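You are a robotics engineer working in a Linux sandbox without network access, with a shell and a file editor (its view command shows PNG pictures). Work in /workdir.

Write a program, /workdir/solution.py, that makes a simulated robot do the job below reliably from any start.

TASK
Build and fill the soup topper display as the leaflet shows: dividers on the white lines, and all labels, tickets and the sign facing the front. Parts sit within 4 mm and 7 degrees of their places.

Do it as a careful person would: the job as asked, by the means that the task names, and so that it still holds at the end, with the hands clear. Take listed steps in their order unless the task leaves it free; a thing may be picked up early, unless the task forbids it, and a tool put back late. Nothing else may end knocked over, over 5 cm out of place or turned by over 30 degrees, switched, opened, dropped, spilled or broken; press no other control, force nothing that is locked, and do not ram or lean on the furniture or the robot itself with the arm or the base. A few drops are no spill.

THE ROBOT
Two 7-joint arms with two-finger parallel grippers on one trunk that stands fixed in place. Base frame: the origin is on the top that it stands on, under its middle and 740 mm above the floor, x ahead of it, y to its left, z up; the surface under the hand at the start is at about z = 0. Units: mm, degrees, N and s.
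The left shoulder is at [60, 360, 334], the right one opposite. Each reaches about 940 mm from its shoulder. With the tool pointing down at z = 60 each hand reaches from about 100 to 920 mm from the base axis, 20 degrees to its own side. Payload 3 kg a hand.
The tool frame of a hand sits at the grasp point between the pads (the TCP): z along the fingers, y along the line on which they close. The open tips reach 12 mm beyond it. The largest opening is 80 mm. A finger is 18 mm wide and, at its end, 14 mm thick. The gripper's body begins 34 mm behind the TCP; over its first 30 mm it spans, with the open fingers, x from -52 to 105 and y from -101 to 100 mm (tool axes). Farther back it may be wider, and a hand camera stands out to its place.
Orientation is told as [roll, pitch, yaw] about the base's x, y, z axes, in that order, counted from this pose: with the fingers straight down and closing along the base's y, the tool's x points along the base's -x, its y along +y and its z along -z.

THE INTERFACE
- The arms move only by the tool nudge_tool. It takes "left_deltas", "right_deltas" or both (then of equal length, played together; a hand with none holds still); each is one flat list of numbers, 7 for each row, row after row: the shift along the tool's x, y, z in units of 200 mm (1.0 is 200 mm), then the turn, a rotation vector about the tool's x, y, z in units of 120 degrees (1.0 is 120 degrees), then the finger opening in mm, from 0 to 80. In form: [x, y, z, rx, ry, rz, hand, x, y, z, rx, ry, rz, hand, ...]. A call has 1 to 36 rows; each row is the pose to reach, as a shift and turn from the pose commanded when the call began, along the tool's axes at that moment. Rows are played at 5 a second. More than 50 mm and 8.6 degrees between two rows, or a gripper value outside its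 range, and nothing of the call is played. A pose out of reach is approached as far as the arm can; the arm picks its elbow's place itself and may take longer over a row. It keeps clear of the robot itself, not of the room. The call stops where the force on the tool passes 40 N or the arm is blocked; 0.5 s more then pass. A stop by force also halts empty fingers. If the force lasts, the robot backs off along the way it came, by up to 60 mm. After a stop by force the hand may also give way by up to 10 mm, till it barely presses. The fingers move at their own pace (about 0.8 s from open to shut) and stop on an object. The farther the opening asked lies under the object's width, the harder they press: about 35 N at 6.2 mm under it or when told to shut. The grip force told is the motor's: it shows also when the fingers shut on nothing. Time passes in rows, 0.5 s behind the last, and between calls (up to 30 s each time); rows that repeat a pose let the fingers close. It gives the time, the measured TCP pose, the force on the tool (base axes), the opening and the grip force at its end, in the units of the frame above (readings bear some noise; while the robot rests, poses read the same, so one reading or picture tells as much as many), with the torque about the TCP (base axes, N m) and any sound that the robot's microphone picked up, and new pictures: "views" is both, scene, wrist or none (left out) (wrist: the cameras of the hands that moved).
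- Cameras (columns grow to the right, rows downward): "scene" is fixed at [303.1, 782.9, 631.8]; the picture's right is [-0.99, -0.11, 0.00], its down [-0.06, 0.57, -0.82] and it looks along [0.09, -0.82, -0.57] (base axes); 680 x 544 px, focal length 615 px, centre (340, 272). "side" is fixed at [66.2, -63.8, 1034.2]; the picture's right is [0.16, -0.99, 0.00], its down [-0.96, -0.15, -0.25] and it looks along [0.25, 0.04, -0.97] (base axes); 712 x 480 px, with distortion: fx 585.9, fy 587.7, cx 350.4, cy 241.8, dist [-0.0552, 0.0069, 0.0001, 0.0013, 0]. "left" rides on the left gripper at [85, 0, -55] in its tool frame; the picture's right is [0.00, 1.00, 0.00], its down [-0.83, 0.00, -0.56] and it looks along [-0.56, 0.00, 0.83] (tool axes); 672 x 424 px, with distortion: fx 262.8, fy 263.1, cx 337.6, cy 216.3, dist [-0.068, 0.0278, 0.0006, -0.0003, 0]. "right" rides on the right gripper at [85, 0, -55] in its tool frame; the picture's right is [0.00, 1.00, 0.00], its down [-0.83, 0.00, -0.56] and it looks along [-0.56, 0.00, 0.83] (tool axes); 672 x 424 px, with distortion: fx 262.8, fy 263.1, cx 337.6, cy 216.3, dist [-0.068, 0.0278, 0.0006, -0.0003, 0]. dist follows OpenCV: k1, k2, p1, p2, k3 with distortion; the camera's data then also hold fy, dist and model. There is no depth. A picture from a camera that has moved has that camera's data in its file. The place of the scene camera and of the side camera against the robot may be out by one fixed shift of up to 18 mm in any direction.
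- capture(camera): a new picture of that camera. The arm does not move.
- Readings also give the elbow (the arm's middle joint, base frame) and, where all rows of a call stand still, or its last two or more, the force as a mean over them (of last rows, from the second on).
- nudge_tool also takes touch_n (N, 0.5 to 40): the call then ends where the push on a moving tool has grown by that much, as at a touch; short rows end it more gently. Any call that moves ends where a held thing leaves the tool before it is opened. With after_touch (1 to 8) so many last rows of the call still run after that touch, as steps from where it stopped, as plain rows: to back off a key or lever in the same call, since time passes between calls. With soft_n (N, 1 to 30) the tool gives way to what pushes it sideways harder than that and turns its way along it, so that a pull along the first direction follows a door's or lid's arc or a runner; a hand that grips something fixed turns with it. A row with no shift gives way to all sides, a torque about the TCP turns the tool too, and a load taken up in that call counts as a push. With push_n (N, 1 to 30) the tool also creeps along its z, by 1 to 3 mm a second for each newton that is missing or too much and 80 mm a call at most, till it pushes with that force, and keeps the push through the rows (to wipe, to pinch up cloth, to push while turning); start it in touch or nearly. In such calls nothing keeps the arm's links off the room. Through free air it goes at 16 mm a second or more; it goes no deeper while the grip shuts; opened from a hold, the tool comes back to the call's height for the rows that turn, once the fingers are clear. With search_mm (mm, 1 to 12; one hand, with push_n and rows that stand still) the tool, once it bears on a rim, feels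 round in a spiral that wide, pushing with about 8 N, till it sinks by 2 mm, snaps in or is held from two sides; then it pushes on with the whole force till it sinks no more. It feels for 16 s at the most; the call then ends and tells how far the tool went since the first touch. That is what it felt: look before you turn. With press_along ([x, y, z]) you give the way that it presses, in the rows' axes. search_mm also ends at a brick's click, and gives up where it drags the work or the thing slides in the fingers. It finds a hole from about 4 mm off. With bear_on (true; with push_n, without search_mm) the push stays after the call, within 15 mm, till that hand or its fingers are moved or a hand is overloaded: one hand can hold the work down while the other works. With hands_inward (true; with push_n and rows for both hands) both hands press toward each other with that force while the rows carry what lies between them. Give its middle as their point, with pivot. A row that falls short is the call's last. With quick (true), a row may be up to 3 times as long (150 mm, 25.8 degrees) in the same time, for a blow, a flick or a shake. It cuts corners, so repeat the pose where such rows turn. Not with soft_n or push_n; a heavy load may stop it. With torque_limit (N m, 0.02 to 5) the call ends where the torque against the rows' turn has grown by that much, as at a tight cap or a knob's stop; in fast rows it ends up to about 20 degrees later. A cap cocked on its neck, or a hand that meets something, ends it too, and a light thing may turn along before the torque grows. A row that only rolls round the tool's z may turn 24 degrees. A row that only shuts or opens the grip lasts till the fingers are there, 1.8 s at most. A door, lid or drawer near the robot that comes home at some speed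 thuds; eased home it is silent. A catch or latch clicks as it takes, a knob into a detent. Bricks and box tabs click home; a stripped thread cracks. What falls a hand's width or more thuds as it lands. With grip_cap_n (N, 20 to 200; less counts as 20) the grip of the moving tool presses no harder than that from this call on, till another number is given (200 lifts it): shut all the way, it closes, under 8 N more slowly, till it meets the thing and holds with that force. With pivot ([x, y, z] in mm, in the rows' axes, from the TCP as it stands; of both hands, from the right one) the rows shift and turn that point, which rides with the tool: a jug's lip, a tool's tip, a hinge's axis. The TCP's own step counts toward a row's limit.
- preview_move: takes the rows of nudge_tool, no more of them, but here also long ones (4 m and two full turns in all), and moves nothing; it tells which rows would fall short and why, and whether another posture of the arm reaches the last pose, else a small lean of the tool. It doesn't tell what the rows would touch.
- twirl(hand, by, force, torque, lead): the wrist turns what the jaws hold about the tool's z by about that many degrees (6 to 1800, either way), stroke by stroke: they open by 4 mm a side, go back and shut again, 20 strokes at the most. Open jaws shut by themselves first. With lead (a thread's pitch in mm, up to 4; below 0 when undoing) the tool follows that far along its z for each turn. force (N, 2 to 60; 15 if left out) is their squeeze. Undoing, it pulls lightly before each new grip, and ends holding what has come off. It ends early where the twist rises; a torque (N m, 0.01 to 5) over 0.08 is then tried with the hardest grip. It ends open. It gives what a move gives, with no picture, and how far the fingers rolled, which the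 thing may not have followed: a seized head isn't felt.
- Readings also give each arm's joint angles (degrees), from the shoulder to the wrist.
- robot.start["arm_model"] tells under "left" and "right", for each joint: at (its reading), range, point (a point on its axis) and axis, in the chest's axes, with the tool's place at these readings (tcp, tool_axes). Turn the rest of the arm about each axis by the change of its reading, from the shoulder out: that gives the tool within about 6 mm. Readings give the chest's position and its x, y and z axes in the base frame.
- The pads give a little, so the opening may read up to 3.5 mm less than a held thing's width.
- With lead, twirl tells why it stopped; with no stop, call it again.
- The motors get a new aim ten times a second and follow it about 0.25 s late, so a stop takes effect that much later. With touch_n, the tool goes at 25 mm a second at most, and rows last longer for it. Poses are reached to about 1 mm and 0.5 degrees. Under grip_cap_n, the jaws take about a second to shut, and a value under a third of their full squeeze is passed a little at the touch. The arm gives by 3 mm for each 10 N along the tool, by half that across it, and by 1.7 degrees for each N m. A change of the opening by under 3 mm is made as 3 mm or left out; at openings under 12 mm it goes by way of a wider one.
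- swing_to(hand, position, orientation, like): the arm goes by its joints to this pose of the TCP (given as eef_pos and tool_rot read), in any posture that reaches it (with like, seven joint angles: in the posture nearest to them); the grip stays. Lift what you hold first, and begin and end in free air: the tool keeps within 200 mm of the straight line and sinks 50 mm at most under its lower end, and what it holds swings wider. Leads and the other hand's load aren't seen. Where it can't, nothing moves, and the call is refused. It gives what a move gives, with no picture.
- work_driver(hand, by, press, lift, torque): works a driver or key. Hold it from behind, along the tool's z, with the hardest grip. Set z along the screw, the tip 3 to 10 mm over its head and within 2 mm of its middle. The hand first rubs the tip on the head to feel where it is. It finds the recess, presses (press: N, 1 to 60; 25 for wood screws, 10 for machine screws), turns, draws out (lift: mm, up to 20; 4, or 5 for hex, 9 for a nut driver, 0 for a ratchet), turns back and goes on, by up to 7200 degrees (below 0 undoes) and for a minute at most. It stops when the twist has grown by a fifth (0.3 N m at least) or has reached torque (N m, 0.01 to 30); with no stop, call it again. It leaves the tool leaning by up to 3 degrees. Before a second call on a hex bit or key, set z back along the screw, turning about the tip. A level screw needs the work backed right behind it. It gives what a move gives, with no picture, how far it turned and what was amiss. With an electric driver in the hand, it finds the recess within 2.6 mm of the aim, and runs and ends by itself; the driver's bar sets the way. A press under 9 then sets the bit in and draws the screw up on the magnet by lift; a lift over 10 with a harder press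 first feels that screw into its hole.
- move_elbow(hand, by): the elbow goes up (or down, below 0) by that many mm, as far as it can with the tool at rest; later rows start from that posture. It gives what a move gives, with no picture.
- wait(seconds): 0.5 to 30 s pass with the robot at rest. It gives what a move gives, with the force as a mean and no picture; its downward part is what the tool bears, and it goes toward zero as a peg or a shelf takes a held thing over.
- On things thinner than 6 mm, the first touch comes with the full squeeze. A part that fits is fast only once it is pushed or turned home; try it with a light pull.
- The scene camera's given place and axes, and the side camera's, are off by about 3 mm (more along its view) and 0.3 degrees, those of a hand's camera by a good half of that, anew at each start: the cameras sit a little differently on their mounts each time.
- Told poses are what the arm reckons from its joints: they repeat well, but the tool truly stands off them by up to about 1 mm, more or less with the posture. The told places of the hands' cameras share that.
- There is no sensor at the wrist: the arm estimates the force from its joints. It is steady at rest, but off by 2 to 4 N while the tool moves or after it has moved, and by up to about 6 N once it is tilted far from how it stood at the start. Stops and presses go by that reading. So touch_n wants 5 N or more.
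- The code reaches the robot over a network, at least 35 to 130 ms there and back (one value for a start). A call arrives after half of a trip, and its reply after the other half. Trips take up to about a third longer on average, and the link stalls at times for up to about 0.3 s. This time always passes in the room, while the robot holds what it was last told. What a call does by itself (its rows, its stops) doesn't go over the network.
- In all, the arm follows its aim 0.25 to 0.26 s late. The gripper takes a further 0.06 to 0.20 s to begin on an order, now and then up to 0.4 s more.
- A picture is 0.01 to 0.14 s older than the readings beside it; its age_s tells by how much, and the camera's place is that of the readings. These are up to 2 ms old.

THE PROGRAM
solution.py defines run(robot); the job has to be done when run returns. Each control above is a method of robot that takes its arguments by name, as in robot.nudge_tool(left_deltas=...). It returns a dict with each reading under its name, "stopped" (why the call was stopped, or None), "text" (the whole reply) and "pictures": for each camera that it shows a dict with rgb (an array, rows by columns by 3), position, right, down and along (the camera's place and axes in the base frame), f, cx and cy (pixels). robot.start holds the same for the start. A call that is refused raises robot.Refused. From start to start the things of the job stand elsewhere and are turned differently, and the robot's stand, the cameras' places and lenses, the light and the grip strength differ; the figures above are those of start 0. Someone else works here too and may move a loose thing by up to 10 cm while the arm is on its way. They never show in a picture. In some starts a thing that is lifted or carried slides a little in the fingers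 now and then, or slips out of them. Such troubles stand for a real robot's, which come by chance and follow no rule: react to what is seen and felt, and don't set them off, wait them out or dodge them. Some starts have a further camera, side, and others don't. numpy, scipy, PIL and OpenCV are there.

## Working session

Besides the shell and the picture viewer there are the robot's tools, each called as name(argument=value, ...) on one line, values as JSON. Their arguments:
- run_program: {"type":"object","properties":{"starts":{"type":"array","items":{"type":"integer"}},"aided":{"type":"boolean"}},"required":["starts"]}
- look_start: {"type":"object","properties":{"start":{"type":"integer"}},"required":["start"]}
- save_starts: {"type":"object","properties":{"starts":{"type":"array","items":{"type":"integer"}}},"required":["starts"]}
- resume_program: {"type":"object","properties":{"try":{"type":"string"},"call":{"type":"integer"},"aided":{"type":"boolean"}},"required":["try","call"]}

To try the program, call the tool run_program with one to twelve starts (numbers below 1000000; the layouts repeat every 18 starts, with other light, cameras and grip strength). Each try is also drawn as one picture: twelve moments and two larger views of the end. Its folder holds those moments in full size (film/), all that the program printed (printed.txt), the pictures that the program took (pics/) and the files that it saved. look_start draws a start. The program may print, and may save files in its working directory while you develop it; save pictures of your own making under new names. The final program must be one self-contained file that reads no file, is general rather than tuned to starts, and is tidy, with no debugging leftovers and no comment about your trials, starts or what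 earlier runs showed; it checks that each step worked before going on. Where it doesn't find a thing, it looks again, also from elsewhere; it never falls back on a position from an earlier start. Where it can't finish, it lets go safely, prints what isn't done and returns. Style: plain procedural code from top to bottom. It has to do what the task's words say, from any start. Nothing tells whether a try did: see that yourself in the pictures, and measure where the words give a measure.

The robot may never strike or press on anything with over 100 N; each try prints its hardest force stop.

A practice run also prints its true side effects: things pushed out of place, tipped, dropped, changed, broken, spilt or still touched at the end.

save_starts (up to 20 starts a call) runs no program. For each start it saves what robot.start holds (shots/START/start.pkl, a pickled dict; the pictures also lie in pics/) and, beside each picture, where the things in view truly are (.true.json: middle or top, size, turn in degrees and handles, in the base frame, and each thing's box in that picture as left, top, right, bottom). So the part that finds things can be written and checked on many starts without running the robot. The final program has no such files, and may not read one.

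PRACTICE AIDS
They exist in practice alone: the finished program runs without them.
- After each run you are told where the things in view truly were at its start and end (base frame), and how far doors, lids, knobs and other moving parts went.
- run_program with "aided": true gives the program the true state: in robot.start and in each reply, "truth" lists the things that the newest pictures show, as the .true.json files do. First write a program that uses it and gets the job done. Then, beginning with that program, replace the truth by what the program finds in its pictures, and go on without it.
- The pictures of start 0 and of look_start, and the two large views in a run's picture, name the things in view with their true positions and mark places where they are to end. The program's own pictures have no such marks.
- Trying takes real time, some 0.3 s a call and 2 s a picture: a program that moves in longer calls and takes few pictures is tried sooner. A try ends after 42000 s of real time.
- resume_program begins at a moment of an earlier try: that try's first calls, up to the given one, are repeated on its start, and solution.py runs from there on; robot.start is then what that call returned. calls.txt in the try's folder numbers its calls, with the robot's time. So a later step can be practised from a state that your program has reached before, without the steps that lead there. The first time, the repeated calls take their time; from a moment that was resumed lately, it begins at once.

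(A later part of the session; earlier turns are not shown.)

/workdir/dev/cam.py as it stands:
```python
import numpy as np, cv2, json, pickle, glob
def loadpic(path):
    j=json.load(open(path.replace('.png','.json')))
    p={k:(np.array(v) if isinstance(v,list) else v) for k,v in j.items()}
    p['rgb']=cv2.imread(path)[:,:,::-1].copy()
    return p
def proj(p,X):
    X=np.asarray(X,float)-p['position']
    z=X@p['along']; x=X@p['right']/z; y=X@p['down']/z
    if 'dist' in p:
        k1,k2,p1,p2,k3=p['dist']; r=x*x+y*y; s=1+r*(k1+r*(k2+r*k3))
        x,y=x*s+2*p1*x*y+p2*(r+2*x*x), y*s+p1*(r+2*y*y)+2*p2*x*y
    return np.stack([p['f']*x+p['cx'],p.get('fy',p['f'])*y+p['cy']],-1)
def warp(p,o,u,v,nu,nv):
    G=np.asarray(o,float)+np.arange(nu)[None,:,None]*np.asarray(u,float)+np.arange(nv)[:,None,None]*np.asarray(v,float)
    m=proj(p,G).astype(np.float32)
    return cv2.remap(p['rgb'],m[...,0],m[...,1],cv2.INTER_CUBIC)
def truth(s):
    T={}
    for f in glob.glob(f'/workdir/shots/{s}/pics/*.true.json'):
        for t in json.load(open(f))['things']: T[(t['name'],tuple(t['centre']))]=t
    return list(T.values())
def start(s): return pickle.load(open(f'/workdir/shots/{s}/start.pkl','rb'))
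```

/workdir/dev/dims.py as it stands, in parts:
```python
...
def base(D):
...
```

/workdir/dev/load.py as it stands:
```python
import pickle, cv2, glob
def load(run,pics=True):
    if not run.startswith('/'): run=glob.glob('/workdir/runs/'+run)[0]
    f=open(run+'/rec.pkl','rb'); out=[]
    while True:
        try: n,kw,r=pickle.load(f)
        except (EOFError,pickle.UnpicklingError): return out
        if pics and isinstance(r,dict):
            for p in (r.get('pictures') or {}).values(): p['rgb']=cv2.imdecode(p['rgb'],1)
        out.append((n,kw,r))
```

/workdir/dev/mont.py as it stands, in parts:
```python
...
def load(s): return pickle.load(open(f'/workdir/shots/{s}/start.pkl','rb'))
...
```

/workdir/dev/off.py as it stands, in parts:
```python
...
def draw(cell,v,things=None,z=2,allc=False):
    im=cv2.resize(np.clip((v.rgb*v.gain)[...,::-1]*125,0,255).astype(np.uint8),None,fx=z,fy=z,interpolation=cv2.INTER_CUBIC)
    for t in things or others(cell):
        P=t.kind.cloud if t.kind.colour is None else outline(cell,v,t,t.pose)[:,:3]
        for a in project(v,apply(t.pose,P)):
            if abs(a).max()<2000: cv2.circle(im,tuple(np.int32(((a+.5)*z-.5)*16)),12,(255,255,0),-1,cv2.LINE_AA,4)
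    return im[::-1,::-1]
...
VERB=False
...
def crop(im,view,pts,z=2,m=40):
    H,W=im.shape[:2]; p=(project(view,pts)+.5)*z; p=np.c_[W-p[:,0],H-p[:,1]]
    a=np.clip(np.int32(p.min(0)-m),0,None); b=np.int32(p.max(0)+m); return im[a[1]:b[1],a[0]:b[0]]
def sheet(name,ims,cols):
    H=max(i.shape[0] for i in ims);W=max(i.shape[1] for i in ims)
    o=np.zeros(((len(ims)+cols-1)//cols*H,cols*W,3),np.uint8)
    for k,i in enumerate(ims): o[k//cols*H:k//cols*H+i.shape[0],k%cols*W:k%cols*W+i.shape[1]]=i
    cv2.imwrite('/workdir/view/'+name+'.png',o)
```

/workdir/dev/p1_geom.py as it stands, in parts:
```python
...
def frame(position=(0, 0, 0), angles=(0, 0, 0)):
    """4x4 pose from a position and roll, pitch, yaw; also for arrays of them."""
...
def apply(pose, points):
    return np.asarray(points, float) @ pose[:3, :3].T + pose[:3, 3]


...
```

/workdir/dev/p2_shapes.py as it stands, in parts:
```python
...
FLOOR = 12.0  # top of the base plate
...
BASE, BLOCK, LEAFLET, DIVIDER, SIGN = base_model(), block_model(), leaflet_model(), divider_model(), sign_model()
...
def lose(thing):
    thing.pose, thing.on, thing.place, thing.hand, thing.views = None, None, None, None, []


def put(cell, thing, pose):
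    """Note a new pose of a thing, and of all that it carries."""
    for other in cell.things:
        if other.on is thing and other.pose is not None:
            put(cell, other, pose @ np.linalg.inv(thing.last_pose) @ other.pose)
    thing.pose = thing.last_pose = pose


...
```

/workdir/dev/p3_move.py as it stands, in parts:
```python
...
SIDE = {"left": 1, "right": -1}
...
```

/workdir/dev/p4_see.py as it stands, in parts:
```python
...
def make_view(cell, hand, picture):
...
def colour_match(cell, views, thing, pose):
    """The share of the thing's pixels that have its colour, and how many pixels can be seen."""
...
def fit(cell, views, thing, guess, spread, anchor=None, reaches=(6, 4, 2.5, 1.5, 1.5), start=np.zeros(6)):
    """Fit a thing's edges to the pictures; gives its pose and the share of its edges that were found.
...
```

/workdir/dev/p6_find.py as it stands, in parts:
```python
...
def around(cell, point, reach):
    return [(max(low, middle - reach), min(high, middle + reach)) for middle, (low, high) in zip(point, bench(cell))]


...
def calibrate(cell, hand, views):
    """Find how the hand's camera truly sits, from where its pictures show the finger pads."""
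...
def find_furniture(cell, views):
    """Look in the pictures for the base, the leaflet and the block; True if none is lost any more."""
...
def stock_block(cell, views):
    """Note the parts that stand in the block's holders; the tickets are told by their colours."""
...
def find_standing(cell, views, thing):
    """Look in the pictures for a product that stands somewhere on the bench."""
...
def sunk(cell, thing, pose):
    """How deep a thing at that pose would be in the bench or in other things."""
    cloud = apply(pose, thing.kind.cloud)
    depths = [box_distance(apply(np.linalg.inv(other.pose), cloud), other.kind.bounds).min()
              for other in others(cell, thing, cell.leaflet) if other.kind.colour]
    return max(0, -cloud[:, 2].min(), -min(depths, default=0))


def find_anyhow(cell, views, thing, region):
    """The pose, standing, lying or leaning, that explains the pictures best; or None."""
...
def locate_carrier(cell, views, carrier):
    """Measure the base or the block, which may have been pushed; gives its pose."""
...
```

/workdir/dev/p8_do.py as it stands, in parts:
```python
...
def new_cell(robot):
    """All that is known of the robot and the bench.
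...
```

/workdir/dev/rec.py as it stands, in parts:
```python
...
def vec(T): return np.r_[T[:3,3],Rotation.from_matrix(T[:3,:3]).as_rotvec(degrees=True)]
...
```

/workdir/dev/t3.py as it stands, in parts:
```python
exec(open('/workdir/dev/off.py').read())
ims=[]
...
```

View /workdir/view/a.png

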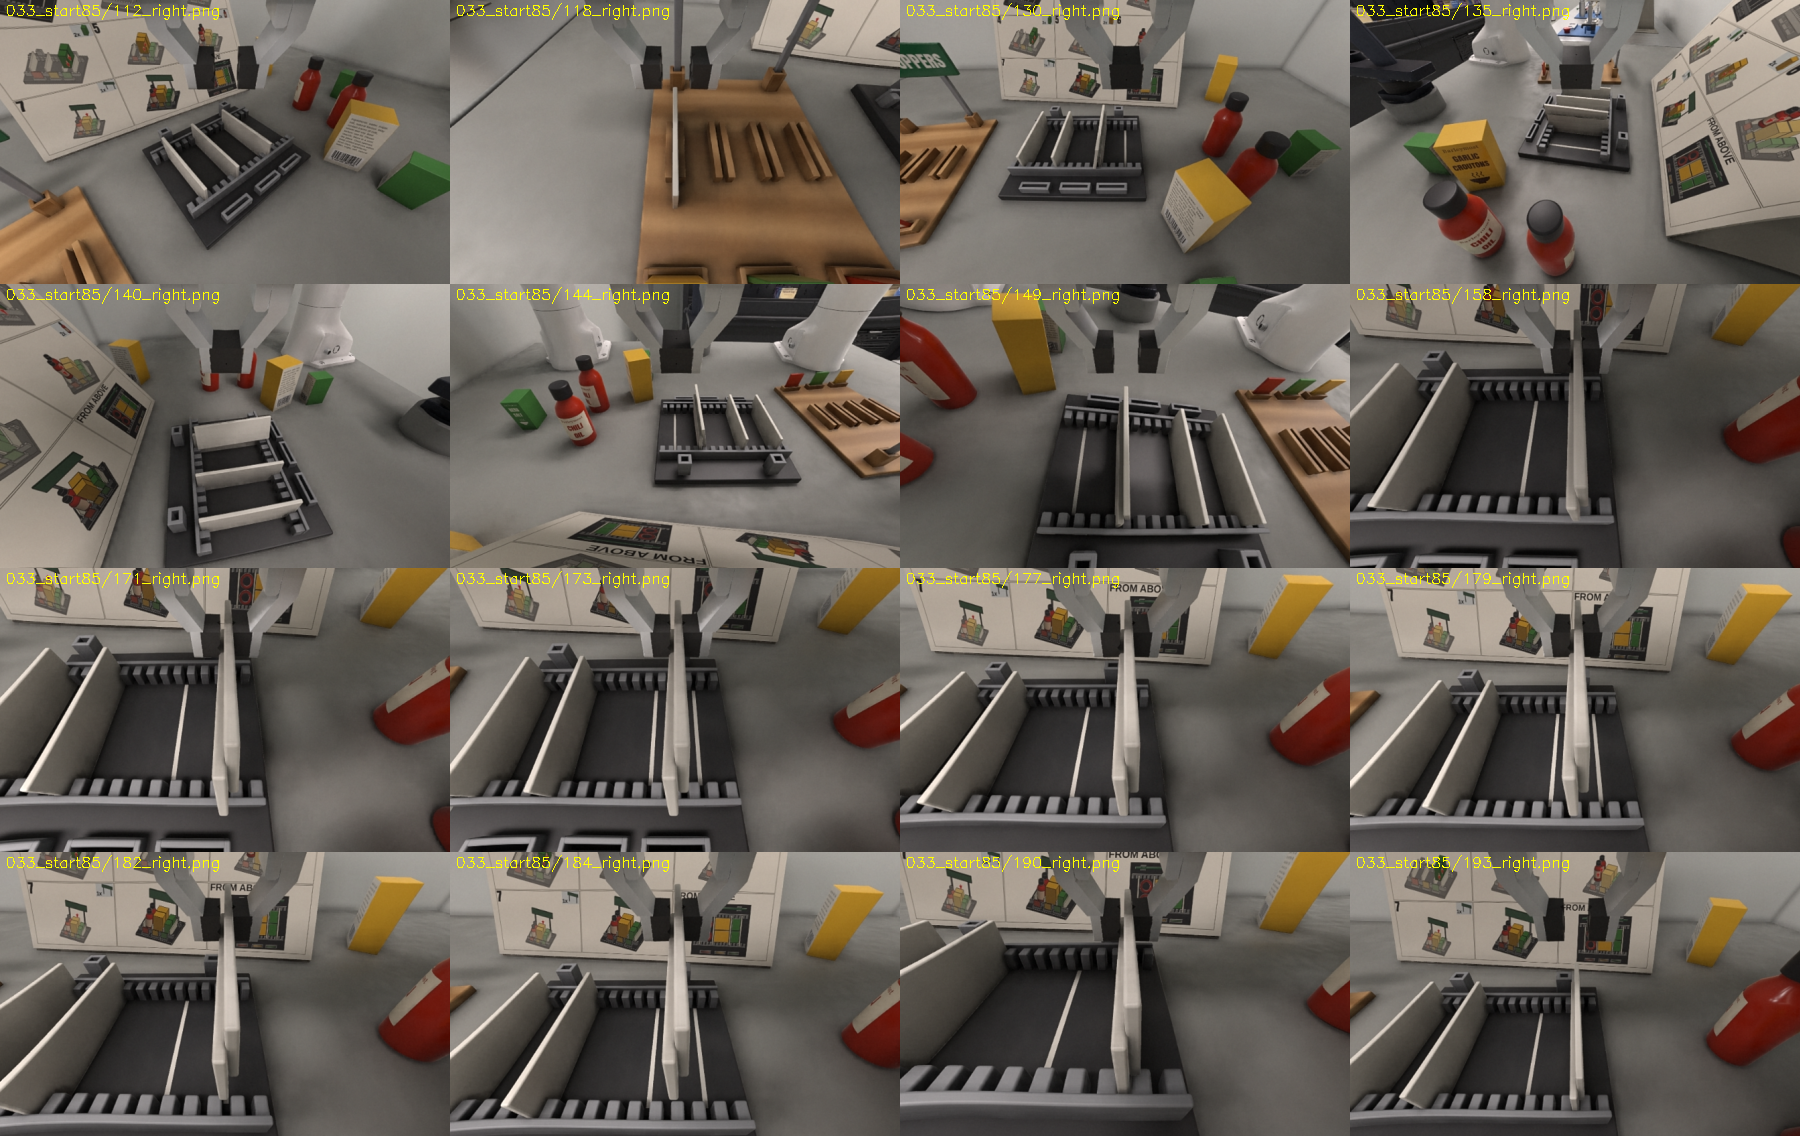

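```bash
cd /workdir && sed -n 1,330p dev/p7_plan.py; grep -n -A8 "^def grips_well\|^def follow_load" dev/p3_move.py; cat dev/mk.py dev/ed.py
```

```text
# ---------------------------------------------------------------- choosing a hand and a grip

RELEASE = 9.0  # how much wider than a thing the fingers open to let it go
WIDE = 26.0  # and to take it from the other hand
LAID = 5.0  # the last stretch down to the bench is found by feel when a thing is laid down
FOOT_GUARD = 112.0  # the robot keeps a hand about this far from the axis of an arm's foot
IN_THE_AIR = Record(pose=np.eye(4))  # carries the seats to which things are only lifted


def strain(cell, hand, tool):
    """How awkward a tool pose is for an arm; infinite where it is not worth trying."""
    if tool[2, 2] > -0.45 or tool[2, 0] < -0.75:
        return np.inf
    roll, pitch, turn = station_of(cell, hand, tool)[3:]
    out = apply(tool, (0, 0, -190)) - cell.shoulder[hand]
    near, far = np.linalg.norm(out[:2]), np.linalg.norm(out)
    twist = abs(turn - np.degrees(np.arctan2(out[1], out[0])) + SIDE[hand] * 45)
    if near < 245 or far > 790 or twist > 172:
        return np.inf
    lean = 0.7 * (max(pitch, -2 * pitch) + abs(roll))
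    cramp = max(0, 335 - near) * 0.6 + max(0, FOOT_GUARD - foot_room(cell, tool)) * 1.5
    return lean + cramp + max(0, far - 700) * 0.4 + max(0, twist - 140)


def whim(cell):
    """A random cost that grows while the job makes no headway, so that other ways get their turn."""
    return 25 * max(0, cell.vain - 3) * cell.chance.random()


def holds(thing):
    """The grips by which a thing can be taken as it stands or lies."""
    if is_upright(thing.pose):
        return thing.kind.grips
    pose, found = straightened(thing.pose), []
    cloud = apply(pose, thing.kind.cloud)
    for point, axis, width in thing.kind.pinches:
        point, axis = apply(pose, point), pose[:3, :3] @ axis
        if abs(axis[2]) > 0.75:
            continue
        up = unit((0, 0, 1) - axis * axis[2])
        heights = ((cloud - point) @ up)[np.abs((cloud - point) @ np.cross(axis, up)) < 9]
        for side, pitch in grid((1, -1), (0, 20, -20, 30, -30, 40, -40, 50, 60)):
            tool = from_axes(point, side * axis, -up) @ frame(angles=(0, pitch, 0))
            reach = 12 * -(tool[:3, 2] @ up) + 9 * abs(tool[:3, 0] @ up)
            rise = max(0, heights.min() + reach + 1.5)
            if rise - reach < heights.max() - 1:
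                found.append(Record(pose=np.linalg.inv(pose) @ frame(rise * up) @ tool, width=width, spare=10.0,
                                    cost=rise + 30 * abs(axis[2]), sink=5 * (rise > 4)))
    return found


def free_height(scene, kind, pose):
    """How far a thing has to go straight up from a pose to be clear of all around it."""
    return next((height for height in range(12, 170, 3) if load_room(scene, kind, raised(pose, height)) > 6), None)


def way_in(cell, hand, tool, height):
    """The stations around a tool pose: drawn back, just above it, there, and lifted by the height.

    A hand is drawn back along its fingers, but near an arm's foot straight up."""
    above = frame(24 * unit((0, 0, 1) - tool[:3, 1] * tool[2, 1])) @ tool
    back = above @ frame((0, 0, -41))
    if foot_room(cell, back) < FOOT_GUARD + 15:
        back = max(back, raised(above, 41), key=lambda pose: foot_room(cell, pose))
    return [station_of(cell, hand, pose) for pose in (back, above, tool, raised(tool, height + SAG))]


def room_along(cell, scene, hand, stations, opening):
    return np.min([hand_room(cell, scene, hand, tool_at(station), opening)
                   for station in [stations[0], *between(stations[:3], 13, 7), *between(stations[2:], 13, 7)]], 0)


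def takes(cell, things):
    """Every hand and grip that might take up one of the things."""
    found = []
    for thing in things:
        pose = straightened(thing.pose)
        for grip in holds(thing):
            tool = pose @ grip.pose
            missed = sum(np.linalg.norm((tool - miss)[:3, 3]) < 15 and abs(tool[:3, 1] @ miss[:3, 1]) > 0.8
                         for miss in thing.misses)
            for hand in SIDE:
                cost = strain(cell, hand, tool) + grip.cost + 15 * (hand != cell.working) + 60 * missed + whim(cell)
                if cost < np.inf and (is_upright(pose) or not missed):
                    found.append(Record(thing=thing, hand=hand, grip=grip, cost=cost, rooms=None, reached=None))
    return sorted(found, key=lambda take: take.cost)


def plan_for(cell, take, seat, cost=0.0):
    leave = seat_pose(seat) @ take.grip.pose
    cost += take.cost + seat.cost + strain(cell, take.hand, leave) + 5 * (leave[0, 0] + 1)
    return Record(thing=take.thing, hand=take.hand, grip=take.grip, take=take, seat=seat, cost=cost)


def direct_plans(cell, things, seats):
    """The plans in which one hand takes one of the things to one of the seats."""
    return [plan for take in takes(cell, things)
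            for plan in best_first(plan_for(cell, take, seat) for seat in seats)[:8]]


def has_room(cell, scene, hand, kind, grip, pose):
    """Whether a hand with that grip has room to set a thing down at a pose, and to let it go."""
    height = free_height(scene, kind, pose)
    stations = height and way_in(cell, hand, pose @ grip.pose, height)
    return bool(height) and room_along(cell, scene, hand, stations, grip.width + RELEASE).min() > -1


def meetings(cell, thing, giver, hold, seats):
    """Poses in the air, and grips, for the other hand to take over a thing that is held so, to go to one of the seats.

    The two hands lean away from each other, best with their cameras towards the robot."""
    taker, scene, grips, found = OTHER[giver], obstacles(cell, thing), [], []
    for grip in thing.kind.grips:
        if abs(grip.pose[:3, 2] @ hold.pose[:3, 2]) < 0.55 and grip.pose[2, 2] < -0.45:
            ends = best_first(Record(pose=pose, cost=seat.cost + strain(cell, taker, pose @ grip.pose))
                              for seat, pose in zip(seats, map(seat_pose, seats)))
            cost = grip.cost / 3 - 10 * grip.pose[:3, 0] @ hold.pose[:3, 0]
            grips += [Record(grip=grip, ends=ends, cost=cost + end.cost) for end in ends[:1]]
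    clear = (one for one in best_first(grips) if fits_hand(thing.kind, one.grip)
             and hands_clear(hold.pose, hold.width + RELEASE, one.grip.pose, min(80, one.grip.width + WIDE))
             and any(has_room(cell, scene, taker, thing.kind, one.grip, end.pose) for end in one.ends[:8]))
    for one in islice(clear, 4):
        first, second, middle = hold.pose[:3, 2], one.grip.pose[:3, 2], (hold.pose + one.grip.pose)[:3, 3] / 2
        vee = from_axes(middle, SIDE[giver] * unit(second - first), -unit(first + second))
        for x, z, tilt, turn in grid((400, 480), (220, 300), (0, -12, 12), (0, -30, 30, -60, 60)):
            pose = frame((x, 0, z), (tilt, 0, turn)) @ np.linalg.inv(vee)
            tools = {giver: pose @ hold.pose, taker: pose @ one.grip.pose}
            cost = sum(strain(cell, hand, tool) + 40 * max(0, tool[0, 0] + 0.3) for hand, tool in tools.items())
            found.append(Record(pose=pose, grip=one.grip, cost=one.cost + cost + abs(turn) / 6))
    return best_first(found)


def passing_plans(cell, thing, seats):
    """The plans in which one hand lifts a thing so that the other can take it over, for one of the seats."""
    plans = {False: [], True: []}
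    for take in takes(cell, [thing]):
        plan = plan_for(cell, take, new_seat(IN_THE_AIR, raised(straightened(thing.pose), 150)))
        lay_out(cell, plan)
        if not plan.blockers or len(plans[True]) < 3 and can_be_cleared(cell, plan):
            for meeting in meetings(cell, thing, take.hand, take.grip, seats)[:1]:
                plan.cost += meeting.cost
                plans[bool(plan.blockers)].append(plan)
        if len(plans[False]) > 20:
            break
    return plans[False] + plans[True]


def fits_hand(kind, grip):
    """Whether the open hand has room round the thing itself."""
    return box_distance(apply(np.linalg.inv(grip.pose), kind.cloud), hand_bounds(grip.width + grip.spare)).min() > 2


def lay_out_take(cell, scene, take):
    """Work out the way to a thing and up with it, and the room that this leaves."""
    kind, grip, pose = take.thing.kind, take.grip, straightened(take.thing.pose)
    take.lift, take.rooms = free_height(scene, kind, pose), np.r_[np.zeros(len(scene.things)), -9]
    if take.lift and fits_hand(kind, grip):
        take.stations = way_in(cell, take.hand, pose @ grip.pose, take.lift)
        take.rooms = room_along(cell, scene, take.hand, take.stations, grip.width + grip.spare)


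def lay_out(cell, plan):
    """Work out a plan's ways in and out, and what stands in them; the bench and its walls count as None."""
    take, goal, scene = plan.take, seat_pose(plan.seat), obstacles(cell, plan.thing)
    if take.rooms is None:
        lay_out_take(cell, scene, take)
    drop = take.rooms[-1] > -1.5 and free_height(scene, plan.thing.kind, goal)
    plan.blockers, plan.room = [None], -9
    if drop:
        plan.leave = way_in(cell, plan.hand, goal @ plan.grip.pose, drop)
        rooms = np.minimum(take.rooms, room_along(cell, scene, plan.hand, plan.leave, plan.grip.width + RELEASE))
        plan.blockers, plan.room = [[*scene.things, None][k] for k in np.flatnonzero(rooms < 0)], rooms.min()


def workable(cell, plan):
    """Whether the arm can do the whole of a plan from where it is."""
    hand, grip, take = plan.hand, plan.grip, plan.take
    load = (plan.thing.kind, np.linalg.inv(grip.pose))
    carry = route(cell, obstacles(cell, plan.thing), hand, take.stations[3], plan.leave[3], grip.width, load)
    if carry is None:
        return False
    take_over(cell, hand)
    cell.opening[hand] = min(80.0, grip.width + grip.spare)
    if way_to(cell, hand, take.stations[0], take.stations[1:] + carry + plan.leave[2::-1]) is not None:
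        return True
    take.reached = take.reached or way_to(cell, hand, take.stations[0], take.stations[1:]) is not None
    return False


def best_first(plans):
    return sorted((plan for plan in plans if plan.cost < np.inf), key=lambda plan: plan.cost)


def may_be_moved(cell, blocker, thing):
    """Whether a blocker may be moved to get at a thing.

    Loose products always may. Products and the sign come off the base for a thing that has fallen or that
    sits there badly, and dividers for one that has fallen."""
    fallen = not is_upright(thing.pose)
    if blocker.kind is DIVIDER:
        return fallen
    if blocker.on is cell.base:
        return (is_product(blocker) or blocker.kind is SIGN) and (fallen or thing.on is cell.base)
    return is_product(blocker)


def can_be_cleared(cell, plan):
    """Whether a plan that is laid out would do, once what may be moved is out of its way."""
    if not all(blocker and may_be_moved(cell, blocker, plan.thing) for blocker in plan.blockers):
        return False
    hand, take, leave = plan.hand, plan.take.stations, plan.leave
    come, carry = bowed(cell, hand, station_now(cell, hand), take[3]), bowed(cell, hand, take[3], leave[3])
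    return arm_follows(cell, hand, [*come, take[3], take[2], take[3], *carry, leave[3], leave[2]])


def choose(cell, plans):
    """The best plan that can be done now, and a better one for which room can be made; each may be None."""
    plans, clear, blocked, tried = best_first(plans)[:600], [], None, 0
    for k, plan in enumerate(plans):
        hindered = plan.take.rooms is not None and plan.take.rooms.min() < 0
        if plan.take.reached is not False and not (hindered and blocked):
            lay_out(cell, plan)
            if not plan.blockers:
                plan.cost += 2 * max(0, 6 - plan.room) + 20 * max(0, 2 - plan.room)
                clear.append(plan)
            elif blocked is None and can_be_cleared(cell, plan):
                blocked = plan
        clear.sort(key=lambda one: one.cost)
        while clear and tried < 40 and (k + 1 == len(plans) or clear[0].cost <= plans[k + 1].cost):
            best = clear.pop(0)
            if best.take.reached is not False:
                tried += 1
                log("  try", best.thing.name, best.hand, best.take.stations[2], best.leave[2], "width", best.grip.width, "cost", best.cost, "room", best.room)  #dev
                if workable(cell, best):
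                    return best, blocked
    return None, blocked


def free_spots(cell, thing, attitude=np.eye(4), avoid=()):
    """New seats on the open bench, away from the stations to avoid, for a thing turned as the attitude tells."""
    (_, back), (right, left) = bench(cell)
    spots = grid(np.arange(180, back - 130, 25), np.arange(right + 130, left - 130, 25))
    scene = obstacles(cell, thing)
    room = cKDTree(scene.points[scene.points[:, 2] < 200, :2]).query(spots)[0]
    from_base = np.abs((spots - cell.base.pose[:2, 3]) @ cell.base.pose[:2, :2])
    feet = np.array([np.linalg.norm(spots - shoulder[:2], axis=1) for shoulder in cell.shoulder.values()])
    distances = np.linalg.norm(spots - thing.pose[:2, 3], axis=1)
    costs = distances / 15 + np.maximum(0, 115 - room) + np.maximum(0, 350 - feet.min(0)) / 3
    costs += np.maximum(0, right + 280 - spots[:, 1]) / 4
    if not is_upright(attitude):  # a hand that sets it up leans, and needs more room
        costs += np.maximum(0, 380 - spots[:, 0]) / 2 + np.maximum(0, 180 - room) / 2
    costs[distances < 60 * (thing.hand is None)] = np.inf
    for station in avoid:
        costs[np.linalg.norm(spots - station[:2], axis=1) < 170] = np.inf
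    attitude = raised(resting(thing.kind, attitude), 0 if is_upright(attitude) else LAID)
    radius = np.linalg.norm(apply(attitude, thing.kind.cloud)[:, :2], axis=1).max()
    costs[(room < radius + 25) | ((from_base[:, 0] < 235) & (from_base[:, 1] < 215))] = np.inf
    chosen = []
    while len(chosen) < 32 and costs.min() < np.inf:
        best = np.argmin(costs)
        for turn in range(-135, 181, 45):
            place = frame((*spots[best], 0), (0, 0, turn)) @ attitude
            chosen.append(new_seat(None, place, costs[best] + abs(turn) / 8 + whim(cell)))
        costs[np.linalg.norm(spots - spots[best], axis=1) < 70] = np.inf
    return chosen


def fixed_seats(cell, thing):
    """The free slots and holders of the base and the block that take a part, either way round."""
    if thing.kind is DIVIDER:
        on_base, on_block = frame([(0, y, FLOOR) for y in LINES]), RAILS
    elif thing.kind is SIGN:
        on_base, on_block = [frame((SIGN_X, 0, FLOOR))], [STAND]
    elif is_product(thing):
        return []
    else:
        on_base, on_block = frame([(TICKET_X, y, FLOOR) for y in LANES.values()]), HOLDERS
    seats = [new_seat(carrier, place @ FLIPS[turned], 20 * turned * (thing.kind is not DIVIDER))
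             for carrier, places in ((cell.base, on_base), (cell.block, on_block))
             for place in places for turned in (0, 1)]
    scene = obstacles(cell, thing, cell.base, cell.block)
    return [seat for seat in seats if load_room(scene, thing.kind, seat_pose(seat)) > 1]


def resting_places(cell, thing, avoid=()):
    """Where a thing can stand and wait, other than where it stands now and away from the stations to avoid.

    No part waits on the base before its step has come."""
    if is_product(thing):
        return free_spots(cell, thing, avoid=avoid)
    stands = thing.hand is None and is_upright(thing.pose)
    divided = all(one.on is cell.base for one in cell.things if one.kind is DIVIDER)
    due = thing.kind is DIVIDER or divided and thing.kind is not SIGN
    seats = [seat for seat in fixed_seats(cell, thing)
             if (due or seat.carrier is cell.block) and not (stands and gap(seat_pose(seat), thing.pose)[0] < 15)]
    for seat in seats:
        seat.cost += 40 * (seat.carrier is cell.base and thing.kind is not DIVIDER)
        seat.cost += sum(max(0, 170 - np.linalg.norm(seat_pose(seat)[:2, 3] - station[:2])) for station in avoid)
    return seats


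def stepping_stones(cell, thing, seats):
    """The resting places from which a thing could go on to one of the seats."""
    found, pose = [], thing.pose
    for seat in resting_places(cell, thing):
        thing.pose = seat_pose(seat)
        for plan in best_first(direct_plans(cell, [thing], seats))[:12]:
            lay_out(cell, plan)
            if can_be_cleared(cell, plan):
                found.append(new_seat(seat.carrier, seat.place, seat.cost + plan.cost))
                break
    thing.pose = pose
    return found


def drag_shifts(cell, scene, thing):
    """Shifts of a fallen thing along the bench to where the fingers have more room for it, the best first."""
    kind, found, ((_, back), (right, left)) = thing.kind, [], bench(cell)
    cloud, heart = apply(thing.pose, kind.cloud), apply(thing.pose, kind.heart)
    flat, lowest = frame((*heart[:2], 0)) @ resting(kind, straightened(thing.pose, 0)), cloud[:, 2].min()
    pinches = [(flat @ grip.pose, grip.width + grip.spare) for grip in holds(Record(kind=kind, pose=flat))]
    pinches = [(tool, opening) for tool, opening in pinches if tool[2, 2] < -0.99][:8]
    higher = cKDTree(scene.points[scene.points[:, 2] > lowest + 2, :2])
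    for bearing, length in grid(np.arange(24) * np.pi / 12, (25, 45, 80, 120, 160, 200)[:6 if lowest < 5 else 3]):
        shift = length * np.array([np.cos(bearing), np.sin(bearing), 0])
        bumps = sum(higher.query((cloud + shift * k / length)[:, :2])[0].min() < 3 for k in np.arange(length, 10, -15))
        rooms = [max(min(hand_room(cell, scene, hand, frame(shift) @ tool, opening)[:-1].min(),
                         10 - strain(cell, hand, frame(shift) @ tool) / 3) for hand in SIDE)
                 for tool, opening in pinches]
        gain = 2 * np.clip([*rooms, 0], -15, 8).mean() + 25 * (max(rooms, default=0) > 2)
95:def grips_well(cell, hand, grip):
96-    return max(0.6, grip.width - 5) < cell.readings[hand + "_grip_width"] < grip.width + 3
97-
98-
99:def follow_load(cell, hand):
100-    """Note where the hand has taken its load, and whether it still has it."""
101-    thing = held_by(cell, hand)
102-    if thing is not None:
103-        put(cell, thing, tool_now(cell, hand) @ thing.in_tool)
104-        if not grips_well(cell, hand, thing.grip) or "left the tool" in (cell.readings["stopped"] or ""):
105-            log("SLIP", thing.name, thing.pose[:3, 3], cell.readings[hand + "_grip_width"])  #dev
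106-            lose(thing)
107-            raise Setback("the " + thing.name + " left the fingers")
import glob,sys
src='\n\n'.join(open(f).read() for f in sorted(glob.glob('/workdir/dev/p[0-9]_*.py')))+'\n\n'+open(sys.argv[1]).read()+'\n\n'+open('/workdir/dev/rec.py').read()
open('/workdir/solution.py','w').write(src); compile(src,'solution.py','exec')
import glob,re
def _p(f):
    g=glob.glob('/workdir/dev/'+f+'_*.py'); return g[0] if g else '/workdir/dev/'+f
def sub(f,a,b,n=1):
    f=_p(f); s=open(f).read(); assert s.count(a)>=1,(f,a); assert n==0 or s.count(a)==n,(f,a,s.count(a)); open(f,'w').write(s.replace(a,b))
def func(f,name,new):
    f=_p(f); s=open(f).read(); a=s.index('def '+name+'(')
    body=s[a:]; k=re.search(r'\n\n\n(?=\S)',body); end=a+k.start() if k else len(s.rstrip('\n'))
    open(f,'w').write(s[:a]+new.strip('\n')+s[end:])
```

```bash
cd /workdir && cat dev/exp_drop.py | cut -c1-220 | tail -42; cat runs/0[23]*/log.txt | grep gripped | awk '{printf "%.1f\n",$3}' | sort -n | awk '$1<12' | uniq -c | tr '\n' ' '
```

```text
# experiment: lets go of things in mid-air on purpose, to practise the recovery
P_DROP=0.3; SEED=2
_grasp=grasp; _new_cell=new_cell; _st={}
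def grasp(cell,hand,thing,grip,pose):
    ok=_grasp(cell,hand,thing,grip,pose)
    g=_st['rng']; _st['fuse']=g.uniform(15,420) if ok and not hasattr(thing,'dropped') and g.random()<P_DROP else np.inf
    return ok
class _Dropper:
    def __init__(s,r,cell): s._r=r; s._c=cell
    def __getattr__(s,n): return getattr(s._r,n)
    def nudge_tool(s,**kw):
        h='left' if 'left_deltas' in kw else 'right'; t=held_by(s._c,h)
        if t is not None and len(kw)==1 and _st['fuse']<np.inf:
            rows=np.reshape(kw[h+'_deltas'],(-1,7)).copy(); d=np.cumsum(np.linalg.norm(np.diff(np.r_[np.zeros((1,3)),rows[:,:3]*200],axis=0),axis=1))
            if d[-1]>_st['fuse']:
                k=int(np.argmax(d>_st['fuse'])); rows[k:,6]=min(80,t.grip.width+14); rows=rows[:k+3]; kw={h+'_deltas':rows.ravel().tolist()}; t.dropped=1; _st['fuse']=np.inf
            else: _st['fuse']-=d[-1]
        return s._r.nudge_tool(**kw)
def new_cell(robot):
    cell=_new_cell(robot); cell.robot=_Dropper(robot,cell); _st['fuse']=np.inf
    _st['rng']=np.random.default_rng([SEED,int(robot.start['pictures']['left']['rgb'].sum())]); return cell
      3 0.0       2 2.4      15 2.5      26 2.6      34 2.7      19 2.8      15 2.9       2 3.0       2 3.1       9 3.2      19 3.3      36 3.4      22 3.5      20 3.8      50 3.9     126 4.0      85 4.1      15 4.2      17 5.9      33 6.0      14 6.1       1 7.4 
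```

save_starts(starts=[75,85])

```text
shots/75: start.pkl, pics/000_scene.true.json, pics/000_right.true.json, pics/000_left.true.json, pics/000_side.true.json
shots/85: start.pkl, pics/000_scene.true.json, pics/000_right.true.json, pics/000_left.true.json, pics/000_side.true.json
```

```bash
cd /workdir && grep -B3 -A3 "gripped 7.4" runs/0[23]*/log.txt | cut -c1-200; cat >> dev/off.py <<'E'
import json as _json, pickle as _pk
def pic_view(cell,run,n,opening):
    f=_g.glob('/workdir/runs/%s/pics/%03d_[lr]*.json'%(run,n))[0]; hand=f.split('_')[-1][:-5]
    p=_json.load(open(f)); p['rgb']=cv2.imread(f[:-4]+'png')[...,::-1].copy()
    cell.readings=dict(cell.readings); cell.readings[hand+'_grip_width']=opening
    return make_view(cell,hand,p)
def pic_cell(run):
    start=_pk.load(open('/workdir/shots/%s/start.pkl'%run.split('start')[1],'rb'))
    cell=new_cell(SimpleNamespace(start=start,truth=None))
    ns=sorted(int(f.split('/')[-1].split('_')[0]) for f in _g.glob('/workdir/runs/%s/pics/*_[lr]*.json'%run))[2:7]
    V=[pic_view(cell,run,n,80) for n in ns]
    for h in SIDE: calibrate(cell,h,[v for v in V if v.hand==h])
    find_furniture(cell,V); stock_block(cell,V)
    for t in cell.things:
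        if t.pose is None: find_standing(cell,V,t)
    return cell
E
cat > dev/t75.py <<'E'
exec(open('/workdir/dev/off.py').read())
run='033_start85'; cell=pic_cell(run)
D=[t for t in cell.things if t.kind is DIVIDER]
def seat(t,y): t.on,t.place=cell.base,frame((0,y,FLOOR)); put(cell,t,cell.base.pose@t.place)
for t,y in zip(D,(72,24,-72,-36)): seat(t,y)
lose(D[3]); VERB=True
V=[pic_view(cell,run,n,13) for n in (208,215,219,225)]
locate_carrier(cell,V,cell.base)
p=find_anyhow(cell,V,D[3],around(cell,D[3].last_pose[:3,3],190))
print(p)
true=frame((373,-67.5,29))
for g in (true,):
    pose,s=fit(cell,V,D[3],g,(6,6,6,8,8,8),g@frame(DIVIDER.heart),(8,5,3,2,1.5,1.5)); print(vec(pose),s,colour_match(cell,V,D[3],pose),sunk(cell,D[3],pose))
put(cell,D[3],pose)
sheet('a',[crop(draw(cell,v,[D[3]],3),v,apply(cell.base.pose,BASE.cloud),3,10) for v in V],2)
E
python3 dev/t75.py | cut -c1-200
```

```text
runs/028_start38/log.txt-[1165] STAND UP sign
runs/028_start38/log.txt-[1165]   try sign right [517.3, -73.6, 58.2, -0.3, 40.0, 182.7] [517.3, -73.6, 208.2, -0.3, 40.0, 182.7] width 8 cost 196.0 room 2.7
runs/028_start38/log.txt-[1173]     sign [559.6, -13.3, 116.6] 2.9 support 0.49 match 0.92 4853 ERR [0.2, -0.1, 0.5] 179.9 tilt 141.5/141
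runs/028_start38/log.txt:[1176]   gripped 7.4 30.9 [0.1, -2.7, 1.7]
runs/028_start38/log.txt-[1177]    arm cannot follow right [376.5, -46.8, 211.5] [33, -10, 19, 157, 64, 7, -68] -317.7
runs/028_start38/log.txt-[1177]    arm cannot follow right [376.5, -46.8, 211.5] [33, -10, 19, 157, 64, 7, -68] -317.7
runs/028_start38/log.txt-[1177]    arm cannot follow right [376.5, -46.8, 211.5] [30, -10, 22, 157, 65, 7, -69] -316.5
    base [368.4, 7.6, 0.3] 0.0 support 0.86 swell -0.12
    might be [373.0, -66.4, 48.2] up [-0.0, -0.0, -1.0] support 0.88 match 0.80 2102 print 0.000 sunk 1 score 1.66 
    might be [373.0, -66.4, 48.2] up [0.0, 0.0, -1.0] support 0.88 match 0.80 2102 print 0.000 sunk 1 score 1.66 
    might be [373.0, -66.4, 48.2] up [-0.0, 0.0, 1.0] support 0.88 match 0.80 2102 print 0.000 sunk 1 score 1.70 
    might be [373.0, -66.4, 48.2] up [0.0, -0.0, 1.0] support 0.88 match 0.80 2102 print 0.000 sunk 1 score 1.70 
    might be [269.4, -177.5, 8.3] up [0.2, 1.0, -0.0] support 0.04 match 0.61 2763 print 0.000 sunk 17 score -0.47 
    might be [269.5, -177.4, 8.3] up [-0.2, -1.0, -0.0] support 0.04 match 0.61 2754 print 0.000 sunk 17 score -0.48 
    might be [269.3, -177.5, 8.1] up [0.2, -1.0, 0.0] support 0.04 match 0.61 2744 print 0.000 sunk 17 score -0.47 
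    might be [269.9, -177.7, 8.0] up [-0.3, 1.0, 0.0] support 0.03 match 0.61 2859 print 0.000 sunk 16 score -0.46 
    might be [307.9, -176.9, 20.0] up [-0.3, 0.3, 0.9] support 0.10 match 0.37 5413 print 0.000 sunk 11 score -0.16 
    might be [307.9, -176.9, 19.9] up [0.3, -0.3, 0.9] support 0.10 match 0.37 5414 print 0.000 sunk 11 score -0.19 
    might be [298.5, -176.9, 14.1] up [-0.4, -0.3, -0.9] support 0.08 match 0.47 4403 print 0.000 sunk 22 score -1.00 
    might be [308.0, -177.0, 20.1] up [0.3, 0.3, -0.9] support 0.10 match 0.37 5414 print 0.000 sunk 11 score -0.19 
    might be [289.0, -164.5, 12.8] up [0.5, -0.8, -0.2] support 0.07 match 0.63 3856 print 0.000 sunk 19 score -0.61 
    might be [289.0, -164.5, 12.8] up [-0.5, 0.8, -0.2] support 0.07 match 0.63 3857 print 0.000 sunk 18 score -0.57 
    might be [289.0, -164.5, 12.8] up [0.5, 0.8, 0.2] support 0.07 match 0.63 3856 print 0.000 sunk 18 score -0.56 
    might be [289.0, -164.5, 12.8] up [-0.5, -0.8, 0.2] support 0.07 match 0.63 3856 print 0.000 sunk 18 score -0.56 
    might be [271.9, -185.8, 5.5] up [-0.2, 0.1, 1.0] support 0.09 match 0.68 2823 print 0.000 sunk 22 score -0.79 
    might be [272.0, -185.6, 5.6] up [0.2, -0.1, 1.0] support 0.09 match 0.67 2813 print 0.000 sunk 22 score -0.77 
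    might be [272.0, -185.8, 5.7] up [-0.2, -0.1, -1.0] support 0.09 match 0.68 2815 print 0.000 sunk 22 score -0.81 
    might be [271.9, -186.0, 5.4] up [0.2, 0.1, -1.0] support 0.09 match 0.68 2826 print 0.000 sunk 22 score -0.82 
[[-9.99344802e-01 -6.94796404e-03 -3.55203129e-02  3.73685414e+02]
 [ 5.66966285e-03 -9.99337046e-01  3.59627959e-02 -6.70685619e+01]
 [-3.57466328e-02  3.57378449e-02  9.98721675e-01  2.92628604e+01]
 [ 0.00000000e+00  0.00000000e+00  0.00000000e+00  1.00000000e+00]]
[ 3.73691766e+02 -6.71581924e+01  2.92888334e+01 -2.19308982e+00
 -2.05119100e+00 -3.60007379e-01] 0.8893108169836226 (np.float64(0.7983991331657213), np.float64(2109.4742192268327)) 1.9991766
```

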